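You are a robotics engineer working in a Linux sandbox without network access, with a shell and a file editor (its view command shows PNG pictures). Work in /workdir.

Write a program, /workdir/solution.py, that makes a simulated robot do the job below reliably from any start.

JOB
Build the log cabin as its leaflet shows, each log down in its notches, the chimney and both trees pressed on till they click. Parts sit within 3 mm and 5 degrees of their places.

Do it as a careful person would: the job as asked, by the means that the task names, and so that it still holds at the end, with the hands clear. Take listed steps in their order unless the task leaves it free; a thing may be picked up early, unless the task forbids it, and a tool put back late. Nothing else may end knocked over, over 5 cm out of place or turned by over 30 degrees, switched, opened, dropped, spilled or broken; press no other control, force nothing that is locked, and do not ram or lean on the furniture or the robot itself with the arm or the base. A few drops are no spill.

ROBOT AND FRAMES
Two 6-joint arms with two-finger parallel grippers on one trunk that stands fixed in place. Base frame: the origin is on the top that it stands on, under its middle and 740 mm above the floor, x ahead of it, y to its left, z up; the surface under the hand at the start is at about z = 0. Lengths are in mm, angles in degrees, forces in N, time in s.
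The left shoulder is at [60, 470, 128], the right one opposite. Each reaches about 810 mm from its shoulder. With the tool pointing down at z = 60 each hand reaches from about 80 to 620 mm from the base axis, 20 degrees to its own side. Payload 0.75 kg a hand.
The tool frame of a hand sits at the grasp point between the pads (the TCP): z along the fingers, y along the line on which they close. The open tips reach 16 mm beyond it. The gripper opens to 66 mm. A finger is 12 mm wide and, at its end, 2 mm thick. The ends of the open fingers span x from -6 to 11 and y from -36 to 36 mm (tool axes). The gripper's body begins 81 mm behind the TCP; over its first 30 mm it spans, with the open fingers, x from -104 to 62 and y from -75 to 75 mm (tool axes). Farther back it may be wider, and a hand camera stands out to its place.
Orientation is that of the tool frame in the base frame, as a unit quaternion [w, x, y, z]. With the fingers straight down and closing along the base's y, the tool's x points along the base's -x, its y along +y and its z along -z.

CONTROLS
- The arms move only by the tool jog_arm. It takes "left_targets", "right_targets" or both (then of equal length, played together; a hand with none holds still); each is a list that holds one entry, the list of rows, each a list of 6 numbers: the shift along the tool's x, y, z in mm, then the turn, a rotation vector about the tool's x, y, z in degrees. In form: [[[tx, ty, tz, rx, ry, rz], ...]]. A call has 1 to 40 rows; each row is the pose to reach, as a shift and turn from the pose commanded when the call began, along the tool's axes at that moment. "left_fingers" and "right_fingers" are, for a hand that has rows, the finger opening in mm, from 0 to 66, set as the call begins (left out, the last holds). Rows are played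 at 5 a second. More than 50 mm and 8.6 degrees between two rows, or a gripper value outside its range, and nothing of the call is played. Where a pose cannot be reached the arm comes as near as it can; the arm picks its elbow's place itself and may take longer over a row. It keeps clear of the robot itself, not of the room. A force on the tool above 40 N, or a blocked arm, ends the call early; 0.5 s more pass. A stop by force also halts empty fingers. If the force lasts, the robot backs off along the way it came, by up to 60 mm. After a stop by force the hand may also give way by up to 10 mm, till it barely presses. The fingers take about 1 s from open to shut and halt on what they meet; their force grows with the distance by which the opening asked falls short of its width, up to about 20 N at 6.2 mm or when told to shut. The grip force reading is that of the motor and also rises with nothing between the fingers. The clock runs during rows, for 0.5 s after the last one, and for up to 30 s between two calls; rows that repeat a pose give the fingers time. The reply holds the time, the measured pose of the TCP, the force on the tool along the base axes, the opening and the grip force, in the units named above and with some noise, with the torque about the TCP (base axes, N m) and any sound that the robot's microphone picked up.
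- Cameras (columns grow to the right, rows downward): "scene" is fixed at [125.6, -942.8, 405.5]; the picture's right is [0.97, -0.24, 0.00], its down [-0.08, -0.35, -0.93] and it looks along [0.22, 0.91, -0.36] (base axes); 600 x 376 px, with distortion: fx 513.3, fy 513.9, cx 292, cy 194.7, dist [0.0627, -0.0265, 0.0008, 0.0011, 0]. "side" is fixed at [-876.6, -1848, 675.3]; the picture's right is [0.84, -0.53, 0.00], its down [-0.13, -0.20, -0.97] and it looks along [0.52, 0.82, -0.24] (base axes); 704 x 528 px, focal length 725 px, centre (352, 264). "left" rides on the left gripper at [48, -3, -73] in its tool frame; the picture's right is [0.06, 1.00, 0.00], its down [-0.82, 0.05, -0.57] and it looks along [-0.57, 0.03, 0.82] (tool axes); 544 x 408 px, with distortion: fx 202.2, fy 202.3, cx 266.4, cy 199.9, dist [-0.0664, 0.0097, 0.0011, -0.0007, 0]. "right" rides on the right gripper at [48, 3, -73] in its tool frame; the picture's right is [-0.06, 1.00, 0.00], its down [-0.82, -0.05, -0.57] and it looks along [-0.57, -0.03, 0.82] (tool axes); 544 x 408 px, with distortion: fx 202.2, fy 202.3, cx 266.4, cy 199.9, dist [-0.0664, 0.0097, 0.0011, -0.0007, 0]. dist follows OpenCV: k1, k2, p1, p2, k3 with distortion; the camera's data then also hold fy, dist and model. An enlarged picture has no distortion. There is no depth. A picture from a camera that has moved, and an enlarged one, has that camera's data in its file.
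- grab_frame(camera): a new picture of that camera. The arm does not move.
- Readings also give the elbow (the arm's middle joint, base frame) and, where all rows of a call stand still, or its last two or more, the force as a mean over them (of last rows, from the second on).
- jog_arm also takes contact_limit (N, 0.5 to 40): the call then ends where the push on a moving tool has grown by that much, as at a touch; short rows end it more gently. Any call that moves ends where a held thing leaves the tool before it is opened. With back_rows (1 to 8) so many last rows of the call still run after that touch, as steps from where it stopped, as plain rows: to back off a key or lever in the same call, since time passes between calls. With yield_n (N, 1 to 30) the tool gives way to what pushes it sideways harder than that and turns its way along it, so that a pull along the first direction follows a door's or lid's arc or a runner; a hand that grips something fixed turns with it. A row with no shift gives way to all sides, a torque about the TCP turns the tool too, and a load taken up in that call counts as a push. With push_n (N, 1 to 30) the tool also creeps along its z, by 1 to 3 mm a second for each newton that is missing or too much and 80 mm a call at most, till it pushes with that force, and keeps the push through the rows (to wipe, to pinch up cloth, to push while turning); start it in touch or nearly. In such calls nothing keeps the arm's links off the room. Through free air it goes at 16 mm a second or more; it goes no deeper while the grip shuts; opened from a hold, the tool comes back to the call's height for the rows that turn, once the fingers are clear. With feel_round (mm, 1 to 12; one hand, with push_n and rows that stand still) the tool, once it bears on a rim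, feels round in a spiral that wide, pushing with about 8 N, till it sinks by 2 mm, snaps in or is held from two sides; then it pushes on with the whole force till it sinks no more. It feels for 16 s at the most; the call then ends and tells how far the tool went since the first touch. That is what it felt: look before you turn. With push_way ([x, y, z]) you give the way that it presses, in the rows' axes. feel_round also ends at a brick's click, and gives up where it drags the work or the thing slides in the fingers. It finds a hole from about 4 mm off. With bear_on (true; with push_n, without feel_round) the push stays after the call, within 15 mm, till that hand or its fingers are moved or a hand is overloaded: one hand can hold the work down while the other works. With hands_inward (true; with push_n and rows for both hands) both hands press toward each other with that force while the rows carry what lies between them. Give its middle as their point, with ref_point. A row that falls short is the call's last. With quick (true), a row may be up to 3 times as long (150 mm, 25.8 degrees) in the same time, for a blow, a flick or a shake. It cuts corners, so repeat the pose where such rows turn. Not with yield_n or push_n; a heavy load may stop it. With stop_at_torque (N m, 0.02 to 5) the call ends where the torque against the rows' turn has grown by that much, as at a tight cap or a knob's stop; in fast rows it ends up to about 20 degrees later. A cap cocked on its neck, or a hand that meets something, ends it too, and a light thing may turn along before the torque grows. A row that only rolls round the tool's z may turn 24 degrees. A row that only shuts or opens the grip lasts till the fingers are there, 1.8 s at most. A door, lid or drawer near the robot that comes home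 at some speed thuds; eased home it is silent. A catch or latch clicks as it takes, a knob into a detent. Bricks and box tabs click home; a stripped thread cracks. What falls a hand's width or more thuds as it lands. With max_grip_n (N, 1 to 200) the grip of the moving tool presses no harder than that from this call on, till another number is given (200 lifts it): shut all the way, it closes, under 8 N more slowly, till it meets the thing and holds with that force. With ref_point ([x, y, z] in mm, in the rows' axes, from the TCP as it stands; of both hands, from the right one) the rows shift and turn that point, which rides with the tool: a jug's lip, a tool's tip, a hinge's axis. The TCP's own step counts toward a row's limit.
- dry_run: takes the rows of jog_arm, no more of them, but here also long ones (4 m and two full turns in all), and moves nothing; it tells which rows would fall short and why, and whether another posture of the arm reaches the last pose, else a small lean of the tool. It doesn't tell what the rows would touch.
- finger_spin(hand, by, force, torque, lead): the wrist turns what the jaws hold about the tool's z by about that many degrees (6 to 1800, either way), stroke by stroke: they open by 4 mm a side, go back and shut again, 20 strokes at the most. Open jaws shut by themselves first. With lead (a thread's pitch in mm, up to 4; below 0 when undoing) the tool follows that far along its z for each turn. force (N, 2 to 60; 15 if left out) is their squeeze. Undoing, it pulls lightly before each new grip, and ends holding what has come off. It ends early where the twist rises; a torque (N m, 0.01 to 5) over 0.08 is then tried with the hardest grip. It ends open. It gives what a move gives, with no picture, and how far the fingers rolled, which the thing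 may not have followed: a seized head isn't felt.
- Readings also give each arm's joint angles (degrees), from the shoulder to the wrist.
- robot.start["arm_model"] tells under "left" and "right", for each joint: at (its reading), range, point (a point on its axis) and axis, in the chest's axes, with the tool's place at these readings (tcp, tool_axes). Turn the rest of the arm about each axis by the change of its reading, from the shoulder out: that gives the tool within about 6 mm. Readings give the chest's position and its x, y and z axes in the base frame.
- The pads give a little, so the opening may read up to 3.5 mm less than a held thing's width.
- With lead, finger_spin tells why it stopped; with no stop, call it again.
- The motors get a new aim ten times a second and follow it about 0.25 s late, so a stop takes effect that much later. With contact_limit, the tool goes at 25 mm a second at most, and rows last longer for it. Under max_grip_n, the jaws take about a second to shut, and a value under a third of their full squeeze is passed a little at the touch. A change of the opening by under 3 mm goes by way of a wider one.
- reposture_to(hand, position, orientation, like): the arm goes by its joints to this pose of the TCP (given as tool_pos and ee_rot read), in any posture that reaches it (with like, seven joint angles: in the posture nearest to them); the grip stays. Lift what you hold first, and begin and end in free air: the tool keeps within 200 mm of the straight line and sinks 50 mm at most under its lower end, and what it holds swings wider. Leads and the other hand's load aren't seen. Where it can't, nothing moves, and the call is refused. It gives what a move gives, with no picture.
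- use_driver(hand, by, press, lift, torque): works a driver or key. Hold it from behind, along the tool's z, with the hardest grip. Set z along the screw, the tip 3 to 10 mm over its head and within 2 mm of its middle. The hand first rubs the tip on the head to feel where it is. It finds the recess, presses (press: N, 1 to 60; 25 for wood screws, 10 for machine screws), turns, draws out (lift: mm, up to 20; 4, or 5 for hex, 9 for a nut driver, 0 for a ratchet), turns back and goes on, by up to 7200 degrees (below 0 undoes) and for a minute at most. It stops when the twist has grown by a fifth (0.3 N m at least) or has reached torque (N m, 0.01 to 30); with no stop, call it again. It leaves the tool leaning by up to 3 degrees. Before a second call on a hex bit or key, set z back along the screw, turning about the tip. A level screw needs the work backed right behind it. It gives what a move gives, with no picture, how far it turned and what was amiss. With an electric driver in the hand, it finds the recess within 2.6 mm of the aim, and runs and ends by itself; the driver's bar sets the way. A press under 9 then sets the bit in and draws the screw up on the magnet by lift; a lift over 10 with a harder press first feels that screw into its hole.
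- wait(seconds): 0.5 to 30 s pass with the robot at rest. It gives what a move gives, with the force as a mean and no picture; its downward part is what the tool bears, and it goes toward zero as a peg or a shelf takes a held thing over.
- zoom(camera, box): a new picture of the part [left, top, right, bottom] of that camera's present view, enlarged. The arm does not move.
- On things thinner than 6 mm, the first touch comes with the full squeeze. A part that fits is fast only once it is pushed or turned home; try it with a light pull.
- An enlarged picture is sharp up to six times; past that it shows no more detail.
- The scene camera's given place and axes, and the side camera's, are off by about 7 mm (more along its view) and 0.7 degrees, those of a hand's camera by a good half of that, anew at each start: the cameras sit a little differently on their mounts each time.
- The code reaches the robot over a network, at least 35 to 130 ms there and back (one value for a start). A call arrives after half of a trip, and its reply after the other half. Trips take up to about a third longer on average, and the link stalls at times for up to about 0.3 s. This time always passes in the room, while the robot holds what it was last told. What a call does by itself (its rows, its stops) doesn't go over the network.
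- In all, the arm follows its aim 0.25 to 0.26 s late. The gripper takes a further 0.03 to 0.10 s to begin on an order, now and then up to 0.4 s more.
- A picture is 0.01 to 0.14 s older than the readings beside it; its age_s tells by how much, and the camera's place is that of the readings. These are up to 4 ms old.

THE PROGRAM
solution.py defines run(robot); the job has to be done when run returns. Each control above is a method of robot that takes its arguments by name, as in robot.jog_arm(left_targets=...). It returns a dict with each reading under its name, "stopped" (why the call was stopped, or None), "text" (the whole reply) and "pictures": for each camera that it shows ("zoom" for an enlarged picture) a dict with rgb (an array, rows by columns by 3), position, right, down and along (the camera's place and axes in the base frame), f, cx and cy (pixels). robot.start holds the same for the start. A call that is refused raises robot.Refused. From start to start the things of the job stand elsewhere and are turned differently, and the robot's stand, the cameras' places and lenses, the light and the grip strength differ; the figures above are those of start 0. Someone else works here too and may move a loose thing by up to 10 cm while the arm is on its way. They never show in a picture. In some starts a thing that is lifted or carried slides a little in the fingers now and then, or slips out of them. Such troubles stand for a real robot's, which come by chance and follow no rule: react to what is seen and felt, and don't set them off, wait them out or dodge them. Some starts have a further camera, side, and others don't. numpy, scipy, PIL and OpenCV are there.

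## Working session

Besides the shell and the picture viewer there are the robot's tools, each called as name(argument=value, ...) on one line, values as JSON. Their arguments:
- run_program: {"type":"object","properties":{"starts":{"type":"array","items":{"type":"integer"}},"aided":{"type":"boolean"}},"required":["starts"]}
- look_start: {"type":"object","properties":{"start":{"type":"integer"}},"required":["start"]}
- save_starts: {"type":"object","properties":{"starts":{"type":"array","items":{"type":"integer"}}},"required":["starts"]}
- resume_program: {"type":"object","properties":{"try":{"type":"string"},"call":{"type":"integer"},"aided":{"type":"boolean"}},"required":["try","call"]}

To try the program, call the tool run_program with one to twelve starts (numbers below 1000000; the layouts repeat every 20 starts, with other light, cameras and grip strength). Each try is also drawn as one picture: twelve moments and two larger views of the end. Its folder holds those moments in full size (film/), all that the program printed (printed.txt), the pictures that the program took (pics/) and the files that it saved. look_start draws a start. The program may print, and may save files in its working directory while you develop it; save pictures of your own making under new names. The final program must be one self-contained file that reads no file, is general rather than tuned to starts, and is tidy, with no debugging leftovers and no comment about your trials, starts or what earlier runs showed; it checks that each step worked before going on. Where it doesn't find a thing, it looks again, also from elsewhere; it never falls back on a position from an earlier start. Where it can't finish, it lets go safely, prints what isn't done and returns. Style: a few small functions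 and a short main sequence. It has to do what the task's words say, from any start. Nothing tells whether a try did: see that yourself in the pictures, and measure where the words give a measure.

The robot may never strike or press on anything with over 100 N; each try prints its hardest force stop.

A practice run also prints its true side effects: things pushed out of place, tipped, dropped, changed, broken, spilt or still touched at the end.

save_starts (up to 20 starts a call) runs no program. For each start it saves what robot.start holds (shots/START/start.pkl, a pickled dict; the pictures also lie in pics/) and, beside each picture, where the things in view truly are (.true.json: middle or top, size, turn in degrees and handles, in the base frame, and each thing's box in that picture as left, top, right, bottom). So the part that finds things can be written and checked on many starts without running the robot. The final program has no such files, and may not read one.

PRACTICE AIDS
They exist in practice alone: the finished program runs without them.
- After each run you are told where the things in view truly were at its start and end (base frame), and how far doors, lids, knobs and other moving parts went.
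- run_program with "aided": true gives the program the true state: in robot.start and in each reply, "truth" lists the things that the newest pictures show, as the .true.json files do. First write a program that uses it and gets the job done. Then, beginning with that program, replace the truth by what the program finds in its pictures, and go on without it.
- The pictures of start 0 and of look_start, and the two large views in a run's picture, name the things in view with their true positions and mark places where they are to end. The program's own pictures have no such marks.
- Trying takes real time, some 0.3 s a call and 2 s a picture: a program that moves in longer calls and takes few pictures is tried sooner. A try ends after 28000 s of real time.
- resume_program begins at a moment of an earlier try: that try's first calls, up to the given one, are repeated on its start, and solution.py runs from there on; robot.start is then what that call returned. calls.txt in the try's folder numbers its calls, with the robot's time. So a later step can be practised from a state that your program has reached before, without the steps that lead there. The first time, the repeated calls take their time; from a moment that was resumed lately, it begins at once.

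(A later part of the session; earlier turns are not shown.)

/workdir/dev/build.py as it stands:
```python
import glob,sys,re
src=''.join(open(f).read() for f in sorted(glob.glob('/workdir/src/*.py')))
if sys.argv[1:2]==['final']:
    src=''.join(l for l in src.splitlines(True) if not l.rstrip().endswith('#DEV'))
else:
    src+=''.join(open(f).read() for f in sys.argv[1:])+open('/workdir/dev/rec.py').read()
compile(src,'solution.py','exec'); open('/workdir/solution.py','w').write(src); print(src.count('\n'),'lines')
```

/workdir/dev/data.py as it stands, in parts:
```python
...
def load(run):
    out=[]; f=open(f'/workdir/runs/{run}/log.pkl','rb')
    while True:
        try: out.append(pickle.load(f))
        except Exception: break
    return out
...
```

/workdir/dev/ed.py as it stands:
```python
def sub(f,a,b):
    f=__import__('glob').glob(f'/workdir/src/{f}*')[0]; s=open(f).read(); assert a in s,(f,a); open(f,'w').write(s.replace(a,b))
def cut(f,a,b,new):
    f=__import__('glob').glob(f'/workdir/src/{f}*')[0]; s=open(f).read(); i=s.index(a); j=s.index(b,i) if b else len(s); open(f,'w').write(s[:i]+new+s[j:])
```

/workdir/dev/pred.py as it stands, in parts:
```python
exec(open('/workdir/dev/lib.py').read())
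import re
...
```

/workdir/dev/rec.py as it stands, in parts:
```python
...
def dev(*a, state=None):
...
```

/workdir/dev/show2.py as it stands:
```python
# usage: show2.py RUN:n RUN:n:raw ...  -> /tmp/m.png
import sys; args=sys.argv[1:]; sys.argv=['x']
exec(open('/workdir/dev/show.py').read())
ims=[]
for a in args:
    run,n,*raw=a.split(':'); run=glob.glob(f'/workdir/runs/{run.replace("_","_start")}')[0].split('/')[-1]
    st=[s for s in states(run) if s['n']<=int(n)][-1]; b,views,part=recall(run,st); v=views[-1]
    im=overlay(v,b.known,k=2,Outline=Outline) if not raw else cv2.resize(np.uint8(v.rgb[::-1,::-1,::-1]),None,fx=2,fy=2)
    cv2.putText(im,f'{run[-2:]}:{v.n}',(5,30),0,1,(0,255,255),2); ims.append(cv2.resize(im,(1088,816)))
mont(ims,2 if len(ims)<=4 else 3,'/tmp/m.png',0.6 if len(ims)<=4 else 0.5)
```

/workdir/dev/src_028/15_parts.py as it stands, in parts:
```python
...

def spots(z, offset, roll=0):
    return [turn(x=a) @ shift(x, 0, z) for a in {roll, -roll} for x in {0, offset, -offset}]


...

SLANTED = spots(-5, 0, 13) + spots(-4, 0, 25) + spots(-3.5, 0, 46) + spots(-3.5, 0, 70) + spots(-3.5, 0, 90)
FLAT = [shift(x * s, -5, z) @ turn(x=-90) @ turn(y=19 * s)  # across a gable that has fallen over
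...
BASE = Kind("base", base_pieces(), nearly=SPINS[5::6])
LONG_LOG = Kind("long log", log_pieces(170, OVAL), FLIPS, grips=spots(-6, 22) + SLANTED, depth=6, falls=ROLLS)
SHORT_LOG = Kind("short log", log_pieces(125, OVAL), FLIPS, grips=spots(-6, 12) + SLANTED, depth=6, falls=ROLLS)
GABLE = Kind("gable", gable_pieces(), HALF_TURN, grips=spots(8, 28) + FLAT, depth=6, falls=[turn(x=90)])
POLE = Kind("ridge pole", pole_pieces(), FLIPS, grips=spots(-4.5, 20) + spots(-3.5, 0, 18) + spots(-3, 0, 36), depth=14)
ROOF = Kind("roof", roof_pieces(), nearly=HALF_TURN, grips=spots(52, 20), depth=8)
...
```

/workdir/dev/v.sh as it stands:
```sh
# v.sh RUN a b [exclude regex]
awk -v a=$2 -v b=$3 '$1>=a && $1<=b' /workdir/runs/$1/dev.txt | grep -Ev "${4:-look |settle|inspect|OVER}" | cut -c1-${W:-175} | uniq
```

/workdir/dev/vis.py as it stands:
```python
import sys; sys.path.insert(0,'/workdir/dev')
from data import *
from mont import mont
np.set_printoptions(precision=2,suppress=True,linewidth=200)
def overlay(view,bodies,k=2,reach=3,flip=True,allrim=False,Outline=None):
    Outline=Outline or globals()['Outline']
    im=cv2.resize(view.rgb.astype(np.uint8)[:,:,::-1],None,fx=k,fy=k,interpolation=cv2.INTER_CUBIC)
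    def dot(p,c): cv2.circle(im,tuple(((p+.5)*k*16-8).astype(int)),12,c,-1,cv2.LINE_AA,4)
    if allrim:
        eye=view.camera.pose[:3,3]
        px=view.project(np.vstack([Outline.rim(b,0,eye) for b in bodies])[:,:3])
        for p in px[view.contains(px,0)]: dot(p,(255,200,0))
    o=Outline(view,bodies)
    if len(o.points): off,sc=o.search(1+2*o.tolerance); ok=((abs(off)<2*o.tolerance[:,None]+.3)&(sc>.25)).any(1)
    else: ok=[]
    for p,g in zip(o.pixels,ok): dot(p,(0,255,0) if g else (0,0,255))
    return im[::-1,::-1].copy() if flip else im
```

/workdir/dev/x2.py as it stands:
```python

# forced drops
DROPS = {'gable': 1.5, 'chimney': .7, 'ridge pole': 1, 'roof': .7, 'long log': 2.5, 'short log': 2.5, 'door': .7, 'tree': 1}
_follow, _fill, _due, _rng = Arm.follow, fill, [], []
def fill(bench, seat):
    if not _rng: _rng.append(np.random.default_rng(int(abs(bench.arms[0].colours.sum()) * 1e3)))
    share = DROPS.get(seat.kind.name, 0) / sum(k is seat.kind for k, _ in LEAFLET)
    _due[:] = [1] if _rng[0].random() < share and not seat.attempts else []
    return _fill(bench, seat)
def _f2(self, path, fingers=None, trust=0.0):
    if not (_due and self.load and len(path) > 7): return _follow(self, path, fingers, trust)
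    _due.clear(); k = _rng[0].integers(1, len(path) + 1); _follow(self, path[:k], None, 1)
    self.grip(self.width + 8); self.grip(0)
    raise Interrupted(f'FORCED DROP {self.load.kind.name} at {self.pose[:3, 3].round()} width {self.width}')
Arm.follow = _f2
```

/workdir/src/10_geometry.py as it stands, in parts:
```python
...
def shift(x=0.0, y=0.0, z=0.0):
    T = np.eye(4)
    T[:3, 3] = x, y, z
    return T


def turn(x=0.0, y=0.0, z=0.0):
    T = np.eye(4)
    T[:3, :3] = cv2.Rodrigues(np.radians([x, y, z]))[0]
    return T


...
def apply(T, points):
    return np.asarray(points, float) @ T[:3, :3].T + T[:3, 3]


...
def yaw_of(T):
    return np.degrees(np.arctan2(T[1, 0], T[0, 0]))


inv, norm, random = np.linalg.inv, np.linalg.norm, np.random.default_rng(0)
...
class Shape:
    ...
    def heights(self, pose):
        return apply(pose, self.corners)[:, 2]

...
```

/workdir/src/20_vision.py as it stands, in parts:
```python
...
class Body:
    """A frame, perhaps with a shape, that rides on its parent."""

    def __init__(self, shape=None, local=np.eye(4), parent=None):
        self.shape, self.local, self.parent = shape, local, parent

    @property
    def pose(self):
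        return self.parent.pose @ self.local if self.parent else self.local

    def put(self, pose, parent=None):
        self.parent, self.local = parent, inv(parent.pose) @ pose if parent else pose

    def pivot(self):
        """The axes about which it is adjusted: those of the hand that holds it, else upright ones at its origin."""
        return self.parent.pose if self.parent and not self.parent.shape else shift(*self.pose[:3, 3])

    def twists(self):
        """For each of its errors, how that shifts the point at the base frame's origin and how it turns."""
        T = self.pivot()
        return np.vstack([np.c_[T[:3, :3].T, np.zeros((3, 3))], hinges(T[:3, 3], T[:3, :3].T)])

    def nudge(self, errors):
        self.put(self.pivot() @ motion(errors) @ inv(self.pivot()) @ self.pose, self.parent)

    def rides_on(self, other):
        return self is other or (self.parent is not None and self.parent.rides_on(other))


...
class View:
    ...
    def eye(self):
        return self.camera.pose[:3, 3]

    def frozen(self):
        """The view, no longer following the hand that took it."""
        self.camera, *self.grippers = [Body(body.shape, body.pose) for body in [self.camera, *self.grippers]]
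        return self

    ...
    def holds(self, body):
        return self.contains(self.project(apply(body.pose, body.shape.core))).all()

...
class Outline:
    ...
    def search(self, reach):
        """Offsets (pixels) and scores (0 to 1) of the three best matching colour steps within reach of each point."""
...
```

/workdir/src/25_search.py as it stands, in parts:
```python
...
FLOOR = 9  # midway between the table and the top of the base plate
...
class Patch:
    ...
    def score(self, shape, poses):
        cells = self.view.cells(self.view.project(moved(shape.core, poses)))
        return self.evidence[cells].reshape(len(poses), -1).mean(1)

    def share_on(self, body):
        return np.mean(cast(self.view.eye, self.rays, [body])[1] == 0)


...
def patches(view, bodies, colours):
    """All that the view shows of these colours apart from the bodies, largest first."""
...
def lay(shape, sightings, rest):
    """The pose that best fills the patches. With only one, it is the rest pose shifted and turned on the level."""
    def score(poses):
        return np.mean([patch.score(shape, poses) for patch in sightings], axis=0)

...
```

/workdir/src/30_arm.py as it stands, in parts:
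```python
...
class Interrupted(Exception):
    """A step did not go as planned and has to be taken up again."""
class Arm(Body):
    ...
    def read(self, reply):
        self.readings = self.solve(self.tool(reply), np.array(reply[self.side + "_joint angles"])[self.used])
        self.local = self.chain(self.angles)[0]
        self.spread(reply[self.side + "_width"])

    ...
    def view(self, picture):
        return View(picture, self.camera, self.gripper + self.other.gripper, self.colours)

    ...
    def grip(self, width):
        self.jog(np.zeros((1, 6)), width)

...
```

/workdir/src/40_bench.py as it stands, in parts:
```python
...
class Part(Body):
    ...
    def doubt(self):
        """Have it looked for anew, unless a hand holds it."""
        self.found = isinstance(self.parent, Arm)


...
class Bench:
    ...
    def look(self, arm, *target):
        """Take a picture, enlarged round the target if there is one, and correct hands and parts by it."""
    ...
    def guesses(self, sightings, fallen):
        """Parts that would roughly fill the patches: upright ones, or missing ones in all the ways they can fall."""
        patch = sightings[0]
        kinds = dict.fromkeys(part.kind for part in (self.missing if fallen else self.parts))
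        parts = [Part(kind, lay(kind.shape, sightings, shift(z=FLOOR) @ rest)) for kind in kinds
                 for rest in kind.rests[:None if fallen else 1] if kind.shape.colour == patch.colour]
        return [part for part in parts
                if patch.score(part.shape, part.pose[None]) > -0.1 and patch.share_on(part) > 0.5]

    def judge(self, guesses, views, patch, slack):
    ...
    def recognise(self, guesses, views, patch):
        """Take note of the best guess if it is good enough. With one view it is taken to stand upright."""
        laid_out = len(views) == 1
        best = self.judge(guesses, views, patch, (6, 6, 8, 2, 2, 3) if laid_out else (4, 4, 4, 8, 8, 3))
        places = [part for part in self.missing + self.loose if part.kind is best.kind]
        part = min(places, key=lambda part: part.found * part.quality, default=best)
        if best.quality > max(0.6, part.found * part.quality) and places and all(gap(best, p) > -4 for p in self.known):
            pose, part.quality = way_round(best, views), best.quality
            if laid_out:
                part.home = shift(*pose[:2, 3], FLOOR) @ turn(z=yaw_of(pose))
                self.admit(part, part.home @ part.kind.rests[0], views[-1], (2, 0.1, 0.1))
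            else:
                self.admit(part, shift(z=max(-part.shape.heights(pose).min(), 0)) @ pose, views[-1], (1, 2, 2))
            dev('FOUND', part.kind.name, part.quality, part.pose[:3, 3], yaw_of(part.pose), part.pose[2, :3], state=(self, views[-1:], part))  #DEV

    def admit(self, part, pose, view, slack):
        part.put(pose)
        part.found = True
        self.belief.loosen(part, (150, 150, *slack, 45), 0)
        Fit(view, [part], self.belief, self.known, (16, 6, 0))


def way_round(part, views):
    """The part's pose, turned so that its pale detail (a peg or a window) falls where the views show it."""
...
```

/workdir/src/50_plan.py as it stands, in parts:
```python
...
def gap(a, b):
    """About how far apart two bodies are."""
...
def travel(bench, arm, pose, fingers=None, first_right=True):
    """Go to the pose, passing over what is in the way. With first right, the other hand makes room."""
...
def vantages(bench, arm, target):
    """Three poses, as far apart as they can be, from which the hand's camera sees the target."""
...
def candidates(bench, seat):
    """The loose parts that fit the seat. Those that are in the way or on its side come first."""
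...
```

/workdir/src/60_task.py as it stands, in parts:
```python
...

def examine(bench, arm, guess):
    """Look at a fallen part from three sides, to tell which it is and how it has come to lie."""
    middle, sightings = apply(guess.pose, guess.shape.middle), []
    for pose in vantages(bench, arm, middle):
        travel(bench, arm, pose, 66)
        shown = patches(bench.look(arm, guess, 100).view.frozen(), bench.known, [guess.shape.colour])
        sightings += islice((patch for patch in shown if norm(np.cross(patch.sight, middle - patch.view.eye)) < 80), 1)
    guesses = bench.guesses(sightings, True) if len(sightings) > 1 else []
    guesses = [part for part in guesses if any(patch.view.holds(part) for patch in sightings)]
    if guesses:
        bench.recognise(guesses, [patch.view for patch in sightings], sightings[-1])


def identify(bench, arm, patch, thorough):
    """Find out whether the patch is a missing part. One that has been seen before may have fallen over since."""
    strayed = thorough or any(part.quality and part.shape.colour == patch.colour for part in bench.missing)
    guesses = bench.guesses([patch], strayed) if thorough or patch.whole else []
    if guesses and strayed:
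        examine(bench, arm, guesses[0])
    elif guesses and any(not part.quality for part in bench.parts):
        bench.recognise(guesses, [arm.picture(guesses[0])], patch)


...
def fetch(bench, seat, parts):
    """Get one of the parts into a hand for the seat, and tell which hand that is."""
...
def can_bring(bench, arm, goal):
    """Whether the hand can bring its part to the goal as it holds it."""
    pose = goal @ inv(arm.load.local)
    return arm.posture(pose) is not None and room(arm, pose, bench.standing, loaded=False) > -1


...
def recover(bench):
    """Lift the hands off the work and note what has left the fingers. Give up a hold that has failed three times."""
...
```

```bash
cd /workdir && export OMP_NUM_THREADS=1 && python3 - <<'E'
exec(open('dev/ed.py').read())
cut('60','def examine(','def identify(','''def examine(bench, arm, guess):
    """Look at a fallen part from three sides, to tell which it is and how it has come to lie."""
    middle, views = apply(guess.pose, guess.shape.middle), []
    for pose in vantages(bench, arm, middle):
        travel(bench, arm, pose, 66)
        views.append(bench.look(arm, guess, 100).view.frozen())
    dev('EXAMINE', guess.shape.colour, *middle)  #DEV
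    if not bench.make_out(views, guess):
        bench.untangle(views, guess)


''')
sub('40','''    def admit(self''','''    def sightings(self, views, guess):
        """The largest patch near the guess and of its colour, in each view that has one."""
        middle = apply(guess.pose, guess.shape.middle)
        near = ((patch for patch in patches(view, self.known, [guess.shape.colour])
                 if norm(np.cross(patch.sight, middle - view.eye)) < 80) for view in views)
        return [patch for some in near for patch in islice(some, 1)]

    def make_out(self, views, guess):
        """Take note of the fallen part that the views show near the guess, and tell whether there is one."""
        sightings = self.sightings(views, guess)
        guesses = self.guesses(sightings, True) if len(sightings) > 1 else []
        guesses = [part for part in guesses if any(patch.view.holds(part) for patch in sightings)]
        return bool(guesses) and self.recognise(guesses, [patch.view for patch in sightings], sightings[-1])

    def untangle(self, views, guess):
        """Make out parts that touch and so show as one patch, laying each in turn on what the others leave of it."""
        crowd = sorted(self.missing_of(guess.shape.colour), key=lambda part: -part.shape.radius)
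        if len(crowd) < 2:
            return
        for part in crowd * 3:
            part.found = False
            sightings = self.sightings(views, guess)
            if len(sightings) > 1:
                part.put(lay(part.shape, sightings, part.kind.rests[0]))
                part.found = True
                dev('  rough', part.kind.name, part.pose[:3, 3], yaw_of(part.pose), part.pose[2, :3])  #DEV
        for part in crowd:
            part.found = False
            self.make_out(views, guess)

    def admit(self''')
sub('40','''    @property
    def empty(self):''','''    def missing_of(self, colour):
        return [part for part in self.missing if part.shape.colour == colour]

    @property
    def empty(self):''')
sub('40','''        return [part for part in parts
                if patch.score(part.shape, part.pose[None]) > -0.1 and patch.share_on(part) > 0.5]
''','''        least = 0.3 if fallen and len(self.missing_of(patch.colour)) > 1 else 0.5
        return [part for part in parts
                if patch.score(part.shape, part.pose[None]) > -0.1 and patch.share_on(part) > least]
''')
cut('40','        if best.quality > max(0.6','    def sightings','''        if not places or best.quality < max(0.6, part.found * part.quality):
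            return False
        if any(gap(best, body) < -4 for body in self.known):
            return False
        pose, part.quality = way_round(best, views), best.quality
        if laid_out:
            part.home = shift(*pose[:2, 3], FLOOR) @ turn(z=yaw_of(pose))
            self.admit(part, part.home @ part.kind.rests[0], views[-1], (2, 0.1, 0.1))
        else:
            self.admit(part, shift(z=max(-part.shape.heights(pose).min(), 0)) @ pose, views[-1], (1, 2, 2))
        dev('FOUND', part.kind.name, part.quality, part.pose[:3, 3], yaw_of(part.pose), part.pose[2, :3], state=(self, views[-1:], part))  #DEV
        return True

''')
sub('60',"any(part.quality and part.shape.colour == patch.colour for part in bench.missing)","any(part.quality for part in bench.missing_of(patch.colour))")
sub('15','''def spots(z, offset, roll=0):
    return [turn(x=a) @ shift(x, 0, z) for a in {roll, -roll} for x in {0, offset, -offset}]
''','''def spots(z, *offsets, roll=0):
    """Grips at the middle and at these distances to both sides of it."""
    return [turn(x=a) @ shift(x, 0, z) for a in {roll, -roll} for x in (0, *offsets, *np.negative(offsets))]
''')
sub('15',"SLANTED = spots(-5, 0, 13) + spots(-4, 0, 25) + spots(-3.5, 0, 46) + spots(-3.5, 0, 70) + spots(-3.5, 0, 90)","SLANTED = sum((spots(z, roll=roll) for z, roll in [(-5, 13), (-4, 25), (-3.5, 46), (-3.5, 70), (-3.5, 90)]), [])")
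sub('15',"spots(-6, 22)","spots(-6, 22, 60)")
sub('15',"spots(-6, 12)","spots(-6, 12, 40)")
sub('15',"""FLIPS, grips=spots(-4.5, 20) + spots(-3.5, 0, 18) + spots(-3, 0, 36), depth=14)""","""FLIPS, depth=14,
            grips=spots(-4.5, 20) + spots(-3.5, roll=18) + spots(-3, roll=36))""")
E
cat > dev/x4.py <<'E'

# forced drops onto a neighbour
_fill, _rng = fill, []
def fill(bench, seat):
    if not _rng: _rng.append(np.random.default_rng(int(abs(bench.arms[0].colours.sum()) * 1e3)))
    rng = _rng[0]
    if seat.kind is POLE: return False
    if seat.kind in (LONG_LOG, SHORT_LOG) and not seat.attempts and rng.random() < 0.6:
        try:
            arm = fetch(bench, seat, candidates(bench, seat)); part = arm.load
            others = [p for p in bench.loose if p.kind in (LONG_LOG, SHORT_LOG)]
            for _ in range(30 * bool(others)):
                nb = others[rng.integers(len(others))]
                yaw = yaw_of(nb.pose) + 180 * rng.integers(2)
                goal = shift(*nb.pose[:3, 3]) @ turn(z=yaw) @ shift(rng.uniform(-60, 60), rng.choice([-1, 1]) * rng.uniform(10, 26), rng.uniform(28, 45)) @ turn(z=rng.normal() * 6)
                goal = goal @ (np.eye(4) if part.pose[2, 2] > 0 else turn(x=180))
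                if goal[1, 3] < 380 and can_bring(bench, arm, goal):
                    travel(bench, arm, goal @ inv(part.local)); arm.grip(arm.width + 8); arm.grip(0)
                    if rng.random() < .7: nb.doubt()
                    raise Interrupted(f'FORCED DROP {part.kind.name} at {goal[:3, 3].round()} by {nb.kind.name}')
        except Interrupted as reason:
            dev('INTERRUPTED', reason); recover(bench); search(bench)
    return _fill(bench, seat)
ATTEMPTS = 7
E
python3 dev/build.py dev/x4.py
```

```text
1796 lines
```

run_program(starts=[60,61], aided=true)

```text
start 60: the program ran to its end; ended at 949 s after 603 calls; force stops 0; side effects: none; picture: runs/030_start60/film.png
truly, at the start (base frame, mm): cabin base middle [328.0, 45.0, 15.0], turned -96.0 degrees; long log middle [221.0, 298.0, 21.0], turned -86.0 degrees; long log middle [274.0, 301.0, 21.0], turned -86.0 degrees; short log middle [210.0, 478.0, 21.0], turned -86.0 degrees; short log middle [263.0, 481.0, 21.0], turned -86.0 degrees; long log middle [327.0, 305.0, 21.0], turned -86.0 degrees; long log middle [380.0, 308.0, 21.0], turned -86.0 degrees; short log middle [316.0, 484.0, 21.0], turned -86.0 degrees; short log middle [369.0, 487.0, 21.0], turned -86.0 degrees; long log middle [433.0, 311.0, 21.0], turned -86.0 degrees; long log middle [486.0, 314.0, 21.0], turned -86.0 degrees; gable middle [429.0, 491.0, 37.0], turned -86.0 degrees; gable middle [470.0, -240.0, 37.0], turned -104.0 degrees; ridge pole middle [430.0, -406.0, 16.0], turned -104.0 degrees; cabin door panel middle [338.0, -188.0, 35.0], turned -104.0 degrees; cabin roof middle [309.0, -371.0, 46.0], turned -104.0 degrees
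truly, at the end (base frame, mm): cabin base middle [328.0, 45.0, 15.0], turned -96.0 degrees; long log middle [310.0, 46.0, 53.0], turned -96.0 degrees; long log middle [311.0, 47.0, 30.0], turned -96.0 degrees; short log middle [355.0, 103.0, 65.0], turned -7.0 degrees; short log middle [342.0, -17.0, 65.0], turned -7.0 degrees; long log middle [386.0, 39.0, 77.0], turned -96.0 degrees; long log middle [311.0, 47.0, 77.0], turned 83.0 degrees; short log middle [342.0, -17.0, 42.0], turned 174.0 degrees; short log middle [354.0, 103.0, 42.0], turned 174.0 degrees; long log middle [385.0, 39.0, 53.0], turned -96.0 degrees; long log middle [385.0, 40.0, 30.0], turned -96.0 degrees; gable middle [355.0, 102.0, 105.0], turned 173.0 degrees; gable middle [342.0, -16.0, 105.0], turned -6.0 degrees; ridge pole middle [430.0, -406.0, 16.0], turned -104.0 degrees; cabin door panel middle [338.0, -188.0, 35.0], turned -104.0 degrees; cabin roof middle [309.0, -371.0, 46.0], turned -104.0 degrees
The step with a short log is taken up again: no hand could take the short log as it lay
The step with a short log is taken up again: no hand could take the short log as it lay
Not done: ridge pole, door, roof, chimney, tree, tree

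start 61: the program ran to its end; ended at 3772 s after 1604 calls; force stops 0; side effects: none; picture: runs/030_start61/film.png
truly, at the start (base frame, mm): cabin base middle [287.0, 36.0, 15.0], turned -97.0 degrees; long log middle [209.0, 280.0, 21.0], turned -87.0 degrees; long log middle [262.0, 283.0, 21.0], turned -87.0 degrees; short log middle [199.0, 459.0, 21.0], turned -87.0 degrees; short log middle [252.0, 463.0, 21.0], turned -87.0 degrees; long log middle [315.0, 286.0, 21.0], turned -87.0 degrees; long log middle [368.0, 289.0, 21.0], turned -87.0 degrees; short log middle [304.0, 466.0, 21.0], turned -87.0 degrees; short log middle [357.0, 469.0, 21.0], turned -87.0 degrees; long log middle [421.0, 292.0, 21.0], turned -87.0 degrees; long log middle [474.0, 295.0, 21.0], turned -87.0 degrees; gable middle [418.0, 472.0, 37.0], turned -87.0 degrees; gable middle [453.0, -233.0, 37.0], turned -94.0 degrees; ridge pole middle [440.0, -403.0, 16.0], turned -94.0 degrees; cabin door panel middle [315.0, -203.0, 35.0], turned -94.0 degrees; cabin roof middle [316.0, -388.0, 46.0], turned -94.0 degrees
truly, at the end (base frame, mm): cabin base middle [287.0, 36.0, 15.0], turned -97.0 degrees; long log middle [270.0, 39.0, 54.0], turned 83.0 degrees; long log middle [271.0, 39.0, 30.0], turned 83.0 degrees; short log middle [314.0, 93.0, 66.0], turned 173.0 degrees; short log middle [300.0, -24.0, 42.0], turned -7.0 degrees; long log middle [328.0, 289.0, 20.0], turned -87.0 degrees; long log middle [374.0, 291.0, 21.0], turned -87.0 degrees; short log middle [353.0, 269.0, 21.0], turned 93.0 degrees; short log middle [315.0, 95.0, 42.0], turned 173.0 degrees; long log middle [344.0, 31.0, 30.0], turned -97.0 degrees; long log middle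 [345.0, 30.0, 54.0], turned 83.0 degrees; gable middle [418.0, 472.0, 37.0], turned -87.0 degrees; gable middle [453.0, -233.0, 37.0], turned -94.0 degrees; ridge pole middle [440.0, -403.0, 16.0], turned -94.0 degrees; cabin door panel middle [315.0, -203.0, 35.0], turned -94.0 degrees; cabin roof middle [316.0, -388.0, 46.0], turned -94.0 degrees
The step with a short log is taken up again: no short log is to be seen
The step with a short log is taken up again: no short log is to be seen
The step with a short log is taken up again: no short log is to be seen
The step with a short log is taken up again: no short log is to be seen
The step with a short log is taken up again: no short log is to be seen
The step with a short log is taken up again: no hand could take the short log as it lay
The step with a short log is taken up again: no hand could take the short log as it lay
Not done: short log, long log, long log, gable, gable, ridge pole, door, roof, chimney, tree, tree
```

```bash
cd /workdir; X='look |settle|inspect|OVER|travel|guess|pale|DOWN|GRIPPED|BIAS|rough|EASE'; W=120 bash dev/v.sh 030_start60 50 700 "$X"; echo; W=120 bash dev/v.sh 030_start61 50 600 "$X"
```

```text
  53   46 FOUND gable 0.80 [466 -240 21.8] -103.31 [.00 .00 1]
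  60   56 FOUND long log 0.94 [479 317 20.9] -85.99 [.00 -.00 1]
  60   56 PLAN long log 2.77 left hold [3.25 .00 9.4] 35.00 z [-.00 -.00 -1] [-.00 -.00 -1] [20 26 93 -.00 62 -66] [54 4
  86   88 PLACED long log [-.38 .36 .33 2.06 .24 .37]
  86   88 PLAN long log 14.05 left hold [3.25 2.34 10.1] 35.00 z [-.22 -.01 -.97] [-.22 .02 -.97] [33 4 127 9 60 -58] [5
 112  118 PLACED long log [.10 1.14 -.13 -.08 -.03 .16]
 112  118 PLAN short log 1.53 left hold [3.25 .00 9.4] 35.00 z [.00 -.00 -1] [.00 -.00 -1] [-4 3 128 .00 50 89] [51 28 8
 140  157 PLACED short log [-.36 .17 -.32 -.23 .08 .12]
 140  157 PLAN short log 2.88 left hold [2.16 .00 10.5] 35.00 z [.01 -.17 -.98] [.17 -.02 -.98] [-11 -6 138 13 49 -106] 
 152  177 INTERRUPTED FORCED DROP short log at [345. 248.  51.] by long log
 163  205 EXAMINE 3 348.46 253.82 21.00
 163  205 FOUND short log 0.77 [348 252 22.2] 96.13 [-.00 .03 1]
 163  205 PLAN short log 16.34 left hold [44.2 .00 9.41] 35.00 z [-.04 .17 -.98] [.02 .17 -.98] [44 22 100 -6 67 -37] [7
 179  247 PLAN short log 3.58 right hold [2.16 .00 10.5] 35.00 z [.02 .17 -.98] [.17 -.02 -.98] [70 40 67 2 64 -15] [62 
 207  288 PLACED short log [.43 .08 -.40 .29 .29 -.29]
 207  288 PLAN long log 1.70 left hold [2.16 .00 10.5] 35.00 z [.01 -.17 -.98] [-.02 -.17 -.98] [19 16 109 12 52 -74] [5
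 238  330 CONFIRM long log 0.67 378 0.68 False
 239  330 PLACED long log [-.32 .04 -.51 .55 .02 .17]
 239  330 PLAN long log 1.33 left hold [3.25 .00 9.4] 35.00 z [-.00 .00 -1] [.00 -.00 -1] [49 -9 141 -.00 48 -37] [60 31
 269  364 PLACED long log [-.90 .05 .37 -.29 -.69 -.00]
 269  364 PLAN short log 1.54 left hold [3.25 .00 9.4] 35.00 z [-.00 .00 -1] [.00 -.00 -1] [-2 -16 148 -.00 48 -88] [51 
 282  390 INTERRUPTED FORCED DROP short log at [349. 344.  63.] by long log
 292  418 EXAMINE 3 357.47 337.90 21.00
 292  418 FOUND long log 0.84 [375 310 20.8] -85.92 [-.01 -.05 -1]
 292  418 FOUND short log 0.70 [345 341 21.8] -87.87 [-.00 -.14 -.99]
 356  449 PLAN short log 10.24 left hold [3.25 2.34 10.1] 29.00 z [-.22 -.02 -.97] [-.02 -.22 -.97] [-3 -16 150 .00 59 -
 385  496 PLACED short log [.24 -.69 .32 -.39 .28 .05]
 385  496 SHOVE short log left [344 417 38.7] [347 357 38.7] [.00 .00 -1]
 390  538 INTERRUPTED no hand could take the short log as it lay
 399  562 EXAMINE 3 346.49 287.58 21.00
 399  562 FOUND short log 0.65 [348 286 20.6] -87.70 [-.01 .32 .95]
 399  562 SHOVE short log left [348 362 36.6] [350 302 36.6] [.00 .00 -1]
 404  607 INTERRUPTED no hand could take the short log as it lay
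 413  627 EXAMINE 3 348.16 232.86 21.00
 413  627 FOUND short log 0.64 [349 233 21.9] -87.30 [-.01 -.08 -1]
 413  627 PLAN short log 5.91 left hold [42.2 .00 10.5] 35.00 z [.08 -.16 -.98] [-.02 -.17 -.98] [42 13 113 5 44 -49] [6
 428  666 PLAN short log 3.13 right hold [2.16 .00 10.5] 35.00 z [.02 .18 -.98] [.17 -.02 -.98] [69 40 67 3 64 -16] [62 
 455  705 PLACED short log [.44 -.74 -.18 .26 -.01 -.10]
 455  705 PLAN long log 3.12 left hold [1 .00 11.2] 36.00 z [.10 -.33 -.94] [-.04 -.34 -.94] [18 5 127 27 39 -89] [48 30
 469  734 INTERRUPTED FORCED DROP long log at [298. 323.  52.] by long log
 480  764 EXAMINE 3 236.30 314.86 21.00
 480  764 FOUND long log 0.96 [237 314 20.9] 90.30 [.01 .85 .53]
 480  764 PLAN long log 1.85 left hold [2.16 .00 10.5] 35.00 z [.01 -.17 -.99] [-.02 -.17 -.98] [27 1 130 12 44 -67] [51
 508  806 PLACED long log [.16 .19 -.01 .43 -.20 .03]
 508  806 PLAN long log 19.61 left hold [2.16 -2.6 11.2] 29.00 z [-.69 -.17 -.71] [.20 -.20 -.96] [21 18 121 24 82 -77] 
 540  852 PLACED long log [.40 -.12 .42 -.07 .17 .07]
 540  852 PLAN gable 0.63 left hold [3.25 .00 23.4] 33.00 z [.00 .00 -1] [.00 -.00 -1] [-4 11 113 -.00 56 89] [51 24 78 
 571  894 PLACED gable [.38 -.71 .51 .00 -.35 -.37]
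 571  894 PLAN gable 1.76 right hold [-4.24 .00 23.4] 33.00 z [-.04 -.17 -.98] [.17 -.02 -.98] [33 33 77 -7 77 -42] [63 
 600  936 PLACED gable [.24 .60 1.3 -.94 -.41 -.06]

  54   58 FOUND long log 1.00 [479 294 20.4] -86.99 [-.00 .00 1]
  54   58 PLAN long log 2.42 left hold [3.25 .00 9.4] 35.00 z [-.00 -.00 -1] [-.00 -.00 -1] [26 19 103 -.00 58 -61] [57 
  81   93 PLACED long log [-.48 .28 .36 .39 .16 -.04]
  81   93 PLAN long log 14.04 left hold [3.25 2.34 10.1] 35.00 z [-.22 -.01 -.97] [-.22 .03 -.97] [43 -1 133 11 57 -51] 
  94  119 INTERRUPTED FORCED DROP long log at [281. 302.  50.] by long log
  98  130 BELIED long log [322 285 20.9]
 105  149 EXAMINE 3 268.57 283.27 21.00
 105  149 FOUND long log 0.96 [270 282 22.2] -87.63 [.02 .19 .98]
 105  149 FOUND long log 0.89 [300 297 19.5] 93.33 [.01 .98 .21]
 105  149 FOUND long log 0.78 [348 286 21.6] 92.72 [.00 1 .02]
 105  149 PLAN long log 24.22 left hold [-3.25 2.34 10.1] 29.00 z [.40 -.00 -.92] [-.22 .03 -.97] [57 -7 144 -36 35 -3] 
 133  197 PLACED long log [.67 .86 .29 -.03 .03 .29]
 133  197 PLAN short log 1.50 left hold [3.25 .00 9.4] 35.00 z [.00 -.00 -1] [.00 .00 -1] [1 3 127 -.00 50 -86] [55 26 8
 147  228 INTERRUPTED FORCED DROP short log at [499. 268.  61.] by long log
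 157  249 EXAMINE 3 479.85 283.21 21.00
 157  249 FOUND long log 0.99 [481 293 21.1] 92.79 [.00 -.19 .98]
 163  264 EXAMINE 3 533.04 269.45 21.00
 163  264 FOUND short log 0.83 [537 270 12.7] 85.18 [-.01 -.29 .96]
 163  264 PLAN short log 8.29 left hold [3.25 2.34 10.1] 35.00 z [.07 -.01 -1] [-.03 -.22 -.97] [23 36 76 -1 64 -71] [51
 191  308 PLACED short log [.98 .14 -.30 -1.52 .18 -.17]
 191  308 PLAN short log 2.51 left hold [2.16 .00 10.5] 35.00 z [.01 -.17 -.98] [.17 -.02 -.98] [-7 -5 138 13 48 -103] [
 203  333 INTERRUPTED FORCED DROP short log at [457. 325.  61.] by long log
 207  343 BELIED long log [348 286 20.1]
 213  355 EXAMINE 3 467.68 298.12 21.00
 213  355 FOUND short log 1.00 [457 325 20.2] 92.39 [-.00 .01 1]
 223  382 EXAMINE 3 346.02 284.78 21.00
 223  382 FOUND long log 0.96 [347 287 19.8] 92.71 [.00 .84 -.54]
 223  382 PLAN short log 2.55 left hold [2.16 .00 10.5] 35.00 z [.01 -.17 -.98] [.17 -.02 -.98] [-7 -15 148 13 48 -103] 
 250  440 PLACED short log [.20 -.11 .85 -.81 .59 -.01]
 250  440 PLAN long log 78.70 left hold [5.11 -8.24 7.95] 37.00 z [-.52 -.37 -.77] [.71 .26 -.65] [10 47 64 27 98 106] [
 309  529 PLACED long log [-.65 1.37 1.48 .99 .65 .35]
 309  529 PLAN long log 31.27 left hold [3.25 11.9 .00] 38.00 z [.18 .01 -.98] [.24 .02 -.97] [41 -2 135 -11 41 -38] [51
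 331  582 EXAMINE 3 140.59 52.87 21.00
 331  582 FOUND long log 0.91 [142 53.4 12.6] -96.96 [-.02 .99 -.12]
 331  582 PLAN long log 64.59 left hold [3.25 -8.56 8.27] 31.00 z [-.60 .09 -.79] [.71 -.09 -.69] [65 37 84 30 84 -42] [
 365  639 PLACED long log [.87 .57 -.09 .19 .89 .54]
 365  639 PLAN short log 1.52 left hold [3.25 .00 9.4] 35.00 z [.01 -.00 -1] [.00 .00 -1] [21 21 100 -.00 58 -67] [55 24
 377  658 INTERRUPTED FORCED DROP short log at [374. 273.  64.] by long log
 388  687 EXAMINE 3 341.71 287.44 21.00
 388  687 FOUND long log 0.88 [340 286 20.6] -87.25 [-.01 .98 -.21]
 397  721 EXAMINE 3 351.33 267.82 21.00
 410  749 EXAMINE 3 367.93 296.90 21.00
 413  758 BELIED long log [374 288 20.7]
 432  794 EXAMINE 3 371.40 288.84 21.00
 441  829 EXAMINE 3 368.75 285.65 21.00
 441  829 FOUND long log 0.73 [374 287 18.5] -87.81 [-.08 -.07 -.99]
 452  865 EXAMINE 3 363.20 312.76 21.00
 461  892 EXAMINE 3 367.43 280.26 21.00
 470  918 EXAMINE 3 355.92 259.56 19.67
 481  945 EXAMINE 3 365.91 271.29 21.00
 489  971 EXAMINE 3 362.50 310.86 21.00
 511 1019 EXAMINE 3 349.86 283.52 21.00
 520 1045 EXAMINE 3 355.72 259.31 21.00
 522 1052 BELIED long log [374 287 21.3]
 529 1069 EXAMINE 3 385.09 310.29 21.00
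 536 1102 EXAMINE 3 369.93 264.96 21.00
```

```bash
cd /workdir && export OMP_NUM_THREADS=1; X='look |settle|inspect|OVER|travel|pale|DOWN|GRIPPED|BIAS|EASE'; W=120 bash dev/v.sh 030_start61 380 398 "$X"; grep -E "FOUND|SHOVE|PLAN" runs/030_start61/dev.txt | awk '$1>540' | cut -c1-100 | tail -12; grep " look " runs/030_start61/dev.txt | awk '$1>377 && $1<399' | cut -c1-20 | tr '\n' ' '; cat > dev/tr.py <<'E'
# tr.py RUN n... : true loose logs at these calls
exec(open('/workdir/dev/lib.py').read())
L=load(glob.glob('/workdir/runs/'+sys.argv[1].replace('_','_start'))[0].split('/')[-1])
for n in sys.argv[2:]:
    T=next(r['truth'] for _,_,r in L[int(n)::-1] if r.get('truth'))
    print(n,*[f"{t['name'][:5]}{[int(x) for x in t['centre']]}{int(t['yaw'])}/{t.get('tilt',0)}" for t in T if 'centre' in t and ('log' in t['name'] or 'gable' in t['name']) and not (250<t['centre'][0]<440 and -40<t['centre'][1]<115)])
E
python3 dev/tr.py 030_61 379 388 441; python3 dev/show2.py 030_61:384 030_61:386 030_61:388 030_61:397
```

```text
 388  687 EXAMINE 3 341.71 287.44 21.00
 388  687   guess long log 0.40 [.53 .69 .53] 0.89 [338 286 19] -87.30 [-.00 .13 .99]
 388  687   guess long log 0.46 [.64 .71 .52] 1.00 [340 286 18.9] 92.61 [-.00 .66 -.75]
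 388  687   guess long log 0.46 [.64 .72 .52] 1.00 [340 286 18.9] 92.61 [-.00 .66 -.75]
 388  687   guess long log 0.52 [.62 .77 .62] 0.99 [340 286 20.6] 92.76 [.00 .98 .19]
 388  687   guess long log 0.46 [.64 .71 .52] 0.93 [340 286 18.9] -87.38 [.00 .66 .75]
 388  687   guess long log 0.45 [.62 .70 .53] 0.93 [340 286 18.9] -87.38 [.00 .66 .75]
 388  687   guess long log 0.46 [.62 .71 .53] 1.00 [340 286 18.9] 92.65 [-.00 .66 -.75]
 388  687   guess short log 0.27 [.48 .44 .48] 0.84 [339 270 20.7] -86.97 [.04 -.29 .96]
 388  687   guess short log 0.33 [.54 .50 .46] 0.98 [342 264 19.7] -87.05 [-.01 .96 -.28]
 388  687   guess short log 0.26 [.46 .43 .49] 0.82 [339 270 20.7] -86.96 [.04 .30 -.95]
 388  687   guess short log 0.33 [.51 .55 .47] 1.00 [342 264 19.5] 93.05 [-.01 .96 .28]
 388  687   guess short log 0.33 [.54 .51 .46] 1.00 [342 264 19.6] 92.99 [.01 .96 .29]
 388  687   guess short log 0.28 [.49 .57 .48] 0.83 [339 272 20.5] -87.31 [.01 .18 .98]
 388  687   guess short log 0.29 [.48 .56 .50] 0.78 [339 271 20.6] -87.32 [.01 -.15 -.99]
 388  687   rough long log [340 287 18.3] -86.50 [-.02 -.21 .98]
 388  687   rough short log [363 276 12.4] 92.68 [.18 -.13 .97]
 388  687   rough long log [339 287 18.8] -87.13 [-.01 .06 1]
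 388  687   rough short log [364 274 24.2] 93.14 [-.01 -.12 .99]
 388  687   rough long log [338 286 19.2] -87.36 [-.01 .03 1]
 388  687   rough short log [361 278 15.4] 91.21 [.18 -.21 .96]
 388  687   guess long log 0.84 [.74 .96 .83] 0.93 [339 286 19.9] 92.69 [.00 .46 .89]
 388  687   guess long log 0.87 [.80 .96 .85] 0.93 [340 286 20.5] -87.22 [-.00 .98 -.21]
 388  687   guess long log 0.80 [.83 .75 .81] 0.93 [340 286 18.7] 92.63 [.00 .67 -.75]
 388  687   guess long log 0.88 [.80 .97 .86] 0.93 [340 286 20.5] -87.20 [-.00 .98 -.20]
 388  687   guess long log 0.84 [.74 .96 .84] 0.93 [339 286 19.8] 92.69 [.00 .46 .89]
 388  687   guess long log 0.75 [.71 .77 .83] 0.94 [339 286 18.7] 92.64 [.01 -.04 -1]
 388  687 FOUND long log 0.88 [340 286 20.6] -87.25 [-.01 .98 -.21]
 388  687   guess short log 0.02 [.59 .80 .04] 0.00 [375 282 15.1] 93.98 [.12 -.09 .99]
 388  687   guess short log 0.43 [.34 .75 .38] 0.50 [361 278 18.5] 92.23 [-.26 .96 -.10]
 388  687   guess short log 0.54 [.44 .95 .27] 0.41 [356 279 10.3] 91.00 [.13 .96 -.24]
 388  687   guess short log 0.13 [.44 .19 .02] 0.22 [368 282 20.3] 90.47 [-.29 .95 -.07]
 388  687   guess short log 0.03 [.58 .00 .00] 0.03 [372 282 4.39] 92.09 [.22 .50 .84]
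 388  687   guess short log 0.02 [.45 .71 .03] 0.00 [374 282 15.8] 93.62 [.08 .42 .90]
 388  687   guess short log 0.39 [.69 .00 .58] 0.24 [357 276 18.4] 90.36 [-.25 .13 -.96]
 397  721 EXAMINE 3 351.33 267.82 21.00
 397  721   guess short log 0.24 [.07 .46 .24] 0.30 [347 271 23.4] -87.64 [.02 .05 1]
 397  721   guess short log 0.12 [.25 .36 .19] 0.06 [353 266 -2.69] 90.90 [-.43 .57 -.70]
 397  721   guess short log 0.54 [.64 .55 .45] 0.18 [356 273 32.9] -89.49 [-.15 .88 -.44]
 397  721   guess short log 0.52 [.44 .77 .52] 0.21 [360 274 12.5] -91.98 [.28 .92 .26]
 397  721   guess short log 0.06 [.23 .45 .23] 0.04 [352 274 5.31] -87.24 [-.01 .64 .77]
 397  721   guess short log 0.05 [.23 .42 .43] 0.03 [345 276 11.6] -85.86 [.03 .53 .85]
 397  721   guess short log 0.21 [.56 .31 .12] 0.06 [348 274 13.2] 98.32 [-.20 -.00 -.98]
1009 2119 FOUND long log 0.92 [374 288 19.8] 93.20 [.01 .28 .96]
1103 2376 FOUND long log 0.96 [373 287 20.7] 92.87 [-.01 .27 -.96]
1161 2529 FOUND long log 0.80 [373 287 20.8] -87.20 [.00 -.03 -1]
1338 2998 FOUND long log 0.79 [374 288 20.7] -87.10 [.00 .01 -1]
1488 3397 FOUND long log 0.92 [373 287 19.9] 92.99 [.00 .01 1]
1533 3528 FOUND short log 0.70 [355 271 34.1] -90.46 [-.01 .96 -.28]
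1533 3528 SHOVE short log left [366 195 47.3] [365 255 47.3] [-.42 -.01 -.91]
1588 3694 FOUND long log 0.96 [378 290 20.1] 93.06 [.00 .07 1]
1588 3694 FOUND long log 0.93 [333 288 19.5] -87.11 [-.01 .99 -.12]
1588 3694 FOUND short log 0.87 [355 323 21] 93.17 [-.01 .29 -.96]
1588 3694 SHOVE short log left [350 396 37] [354 336 37] [.00 -.00 -1]
1603 3765 FOUND short log 0.62 [355 265 22.1] -84.56 [.15 .55 -.82]
 381  669 look left   383  675 look left   386  682 look left   388  687 look left   390  703 look left   392  710 look left   394  713 look left   397  721 look left  379 short[199, 460, 21]-87/0 long [333, 287, 20]-87/81 long [368, 289, 21]-87/0 short[351, 272, 36]93/18 gable[418, 472, 37]-87/0 gable[453, -233, 37]-94/0
388 short[199, 460, 21]-87/0 long [333, 287, 20]-87/81 long [368, 289, 21]-87/0 short[351, 272, 36]93/18 gable[418, 472, 37]-87/0 gable[453, -233, 37]-94/0
441 short[199, 460, 21]-87/0 long [333, 287, 20]-87/81 long [368, 289, 21]-87/0 short[351, 272, 36]93/18 gable[418, 472, 37]-87/0 gable[453, -233, 37]-94/0
```

View /tmp/m.png

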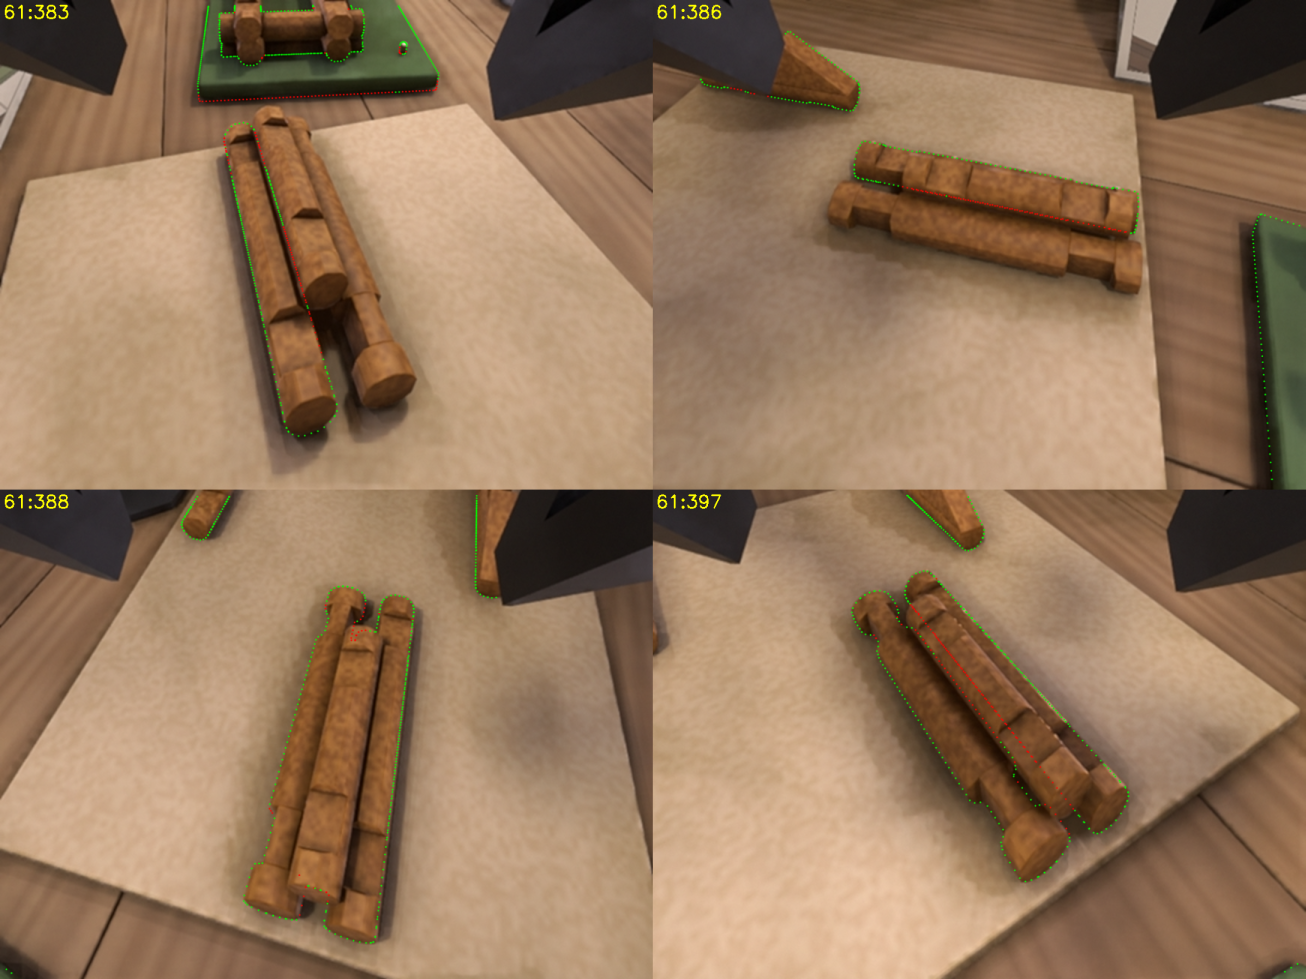

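```bash
cd /workdir && for f in runs/0{17,18,19,20,21,23,24,25,26,27,28,30}*/dev.txt; do awk -v f=$(echo $f | cut -d/ -f2) '$3=="PLAN"{k=$4} $3=="PLACED"{n++} /STOP.*left the tool/{printf "%s:%s#%d(row%s) ",f,k,n,$7}' $f; done; echo; ls -d runs/0{17,18,19,20,21,23,24,25,26,27,28,30}* | wc -l; cat runs/0{18,19,21,26,27,28}*/dev.txt | grep INTERRUPTED | cut -c11- | sed 's/row [0-9]*//' | cut -c1-90 | sort | uniq -c | sort -rn
```

```text
017_start6:short#3(row11) 018_start21:long#5(row14) 018_start23:gable#11(row10) 018_start31:long#4(row1) 019_start36:long#8(row12) 019_start36:roof#14(row10) 021_start46:tree#2(row4) 021_start47:tree#2(row5) 023_start64:gable#10(row6) 024_start70:short#2(row3) 024_start70:short#2(row4) 024_start70:short#6(row5) 024_start70:gable#11(row6) 024_start71:short#7(row6) 025_start70:long#4(row10) 025_start70:gable#10(row15) 025_start72:short#7(row1) 026_start22:gable#10(row9) 028_start41:long#4(row1) 028_start49:long#1(row9) 028_start49:long#4(row10) 028_start49:long#4(row1) 
65
     51 INTERRUPTED  steps farther than a row can; nothing moved
     26 INTERRUPTED no hand can take the door as it lies
     20 INTERRUPTED the chimney did not go down
     16 INTERRUPTED stopped in  (left hand): the force on the tool passed its limit at 40 N (the r
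     15 INTERRUPTED the door did not go down
     14 INTERRUPTED the tree did not go down
      8 INTERRUPTED stopped in  (left hand): the held thing left the tool; the commanded pose is n
      7 INTERRUPTED no hand can take the gable as it lies
      6 INTERRUPTED the long log did not go down
      6 INTERRUPTED stopped in  (right hand): the force on the tool passed its limit at 40 N (the 
      5 INTERRUPTED the long log is not where it was
      5 INTERRUPTED no gable is to be seen
      4 INTERRUPTED the short log did not go down
      3 INTERRUPTED there is no free way
      3 INTERRUPTED the tree is not where it was
      3 INTERRUPTED the long log does not sit right
      3 INTERRUPTED the door is not where it was
      3 INTERRUPTED the arm fell short
      3 INTERRUPTED stopped in  (right hand): the force on the tool passed its limit at 47 N (the 
      2 INTERRUPTED the short log is not where it was
      2 INTERRUPTED the ridge pole did not go down
      2 INTERRUPTED stopped in  (right hand): the held thing left the tool; the commanded pose is 
      2 INTERRUPTED stopped in  (right hand): the force on the tool passed its limit at 54 N (the 
      1 INTERRUPTED the long log has moved
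      1 INTERRUPTED the gable is not where it was
      1 INTERRUPTED the gable has been moved
      1 INTERRUPTED the gable does not sit right
      1 INTERRUPTED stopped in  (right hand): the force on the tool passed its limit at 49 N (the 
      1 INTERRUPTED stopped in  (right hand): the force on the tool passed its limit at 44 N (the 
      1 INTERRUPTED stopped in  (right hand): the force on the tool passed its limit at 43 N (the 
      1 INTERRUPTED FORCED DROP tree at [276. -36.  76.] width 0.1
      1 INTERRUPTED FORCED DROP tree at [269.   8.  80.] width 0.1
      1 INTERRUPTED FORCED DROP tree at [266.  62.  81.] width 15.7
      1 INTERRUPTED FORCED DROP tree at [238. -41.  68.] width 0.0
      1 INTERRUPTED FORCED DROP tree at [ 246. -188.   78.] width 8.9
      1 INTERRUPTED FORCED DROP tree at [ 243. -165.   92.] width 0.1
      1 INTERRUPTED FORCED DROP tree at [ 237. -169.   78.] width 10.5
      1 INTERRUPTED FORCED DROP tree at [ 207. -173.   90.] width 0.0
      1 INTERRUPTED FORCED DROP door at [354. -74. 112.] width 0.1
      1 INTERRUPTED FORCED DROP door at [ 339. -114.  115.] width 0.3
      1 INTERRUPTED FORCED DROP door at [ 330. -138.  117.] width 0.0
      1 INTERRUPTED FORCED DROP door at [ 314. -168.  110.] width 0.2awk: fatal: cannot open file `runs/020*/dev.txt' for reading: No such file or directory
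```

```bash
cd /workdir && sed -e "s/^DROPS = .*/DROPS = {'gable': 1.5, 'ridge pole': .5, 'roof': .5, 'long log': 3, 'short log': 2.7}/" dev/x2.py > dev/x5.py && cat >> dev/x5.py <<'E'
ATTEMPTS = 9
E
python3 dev/build.py dev/x5.py
```

```text
1788 lines
```

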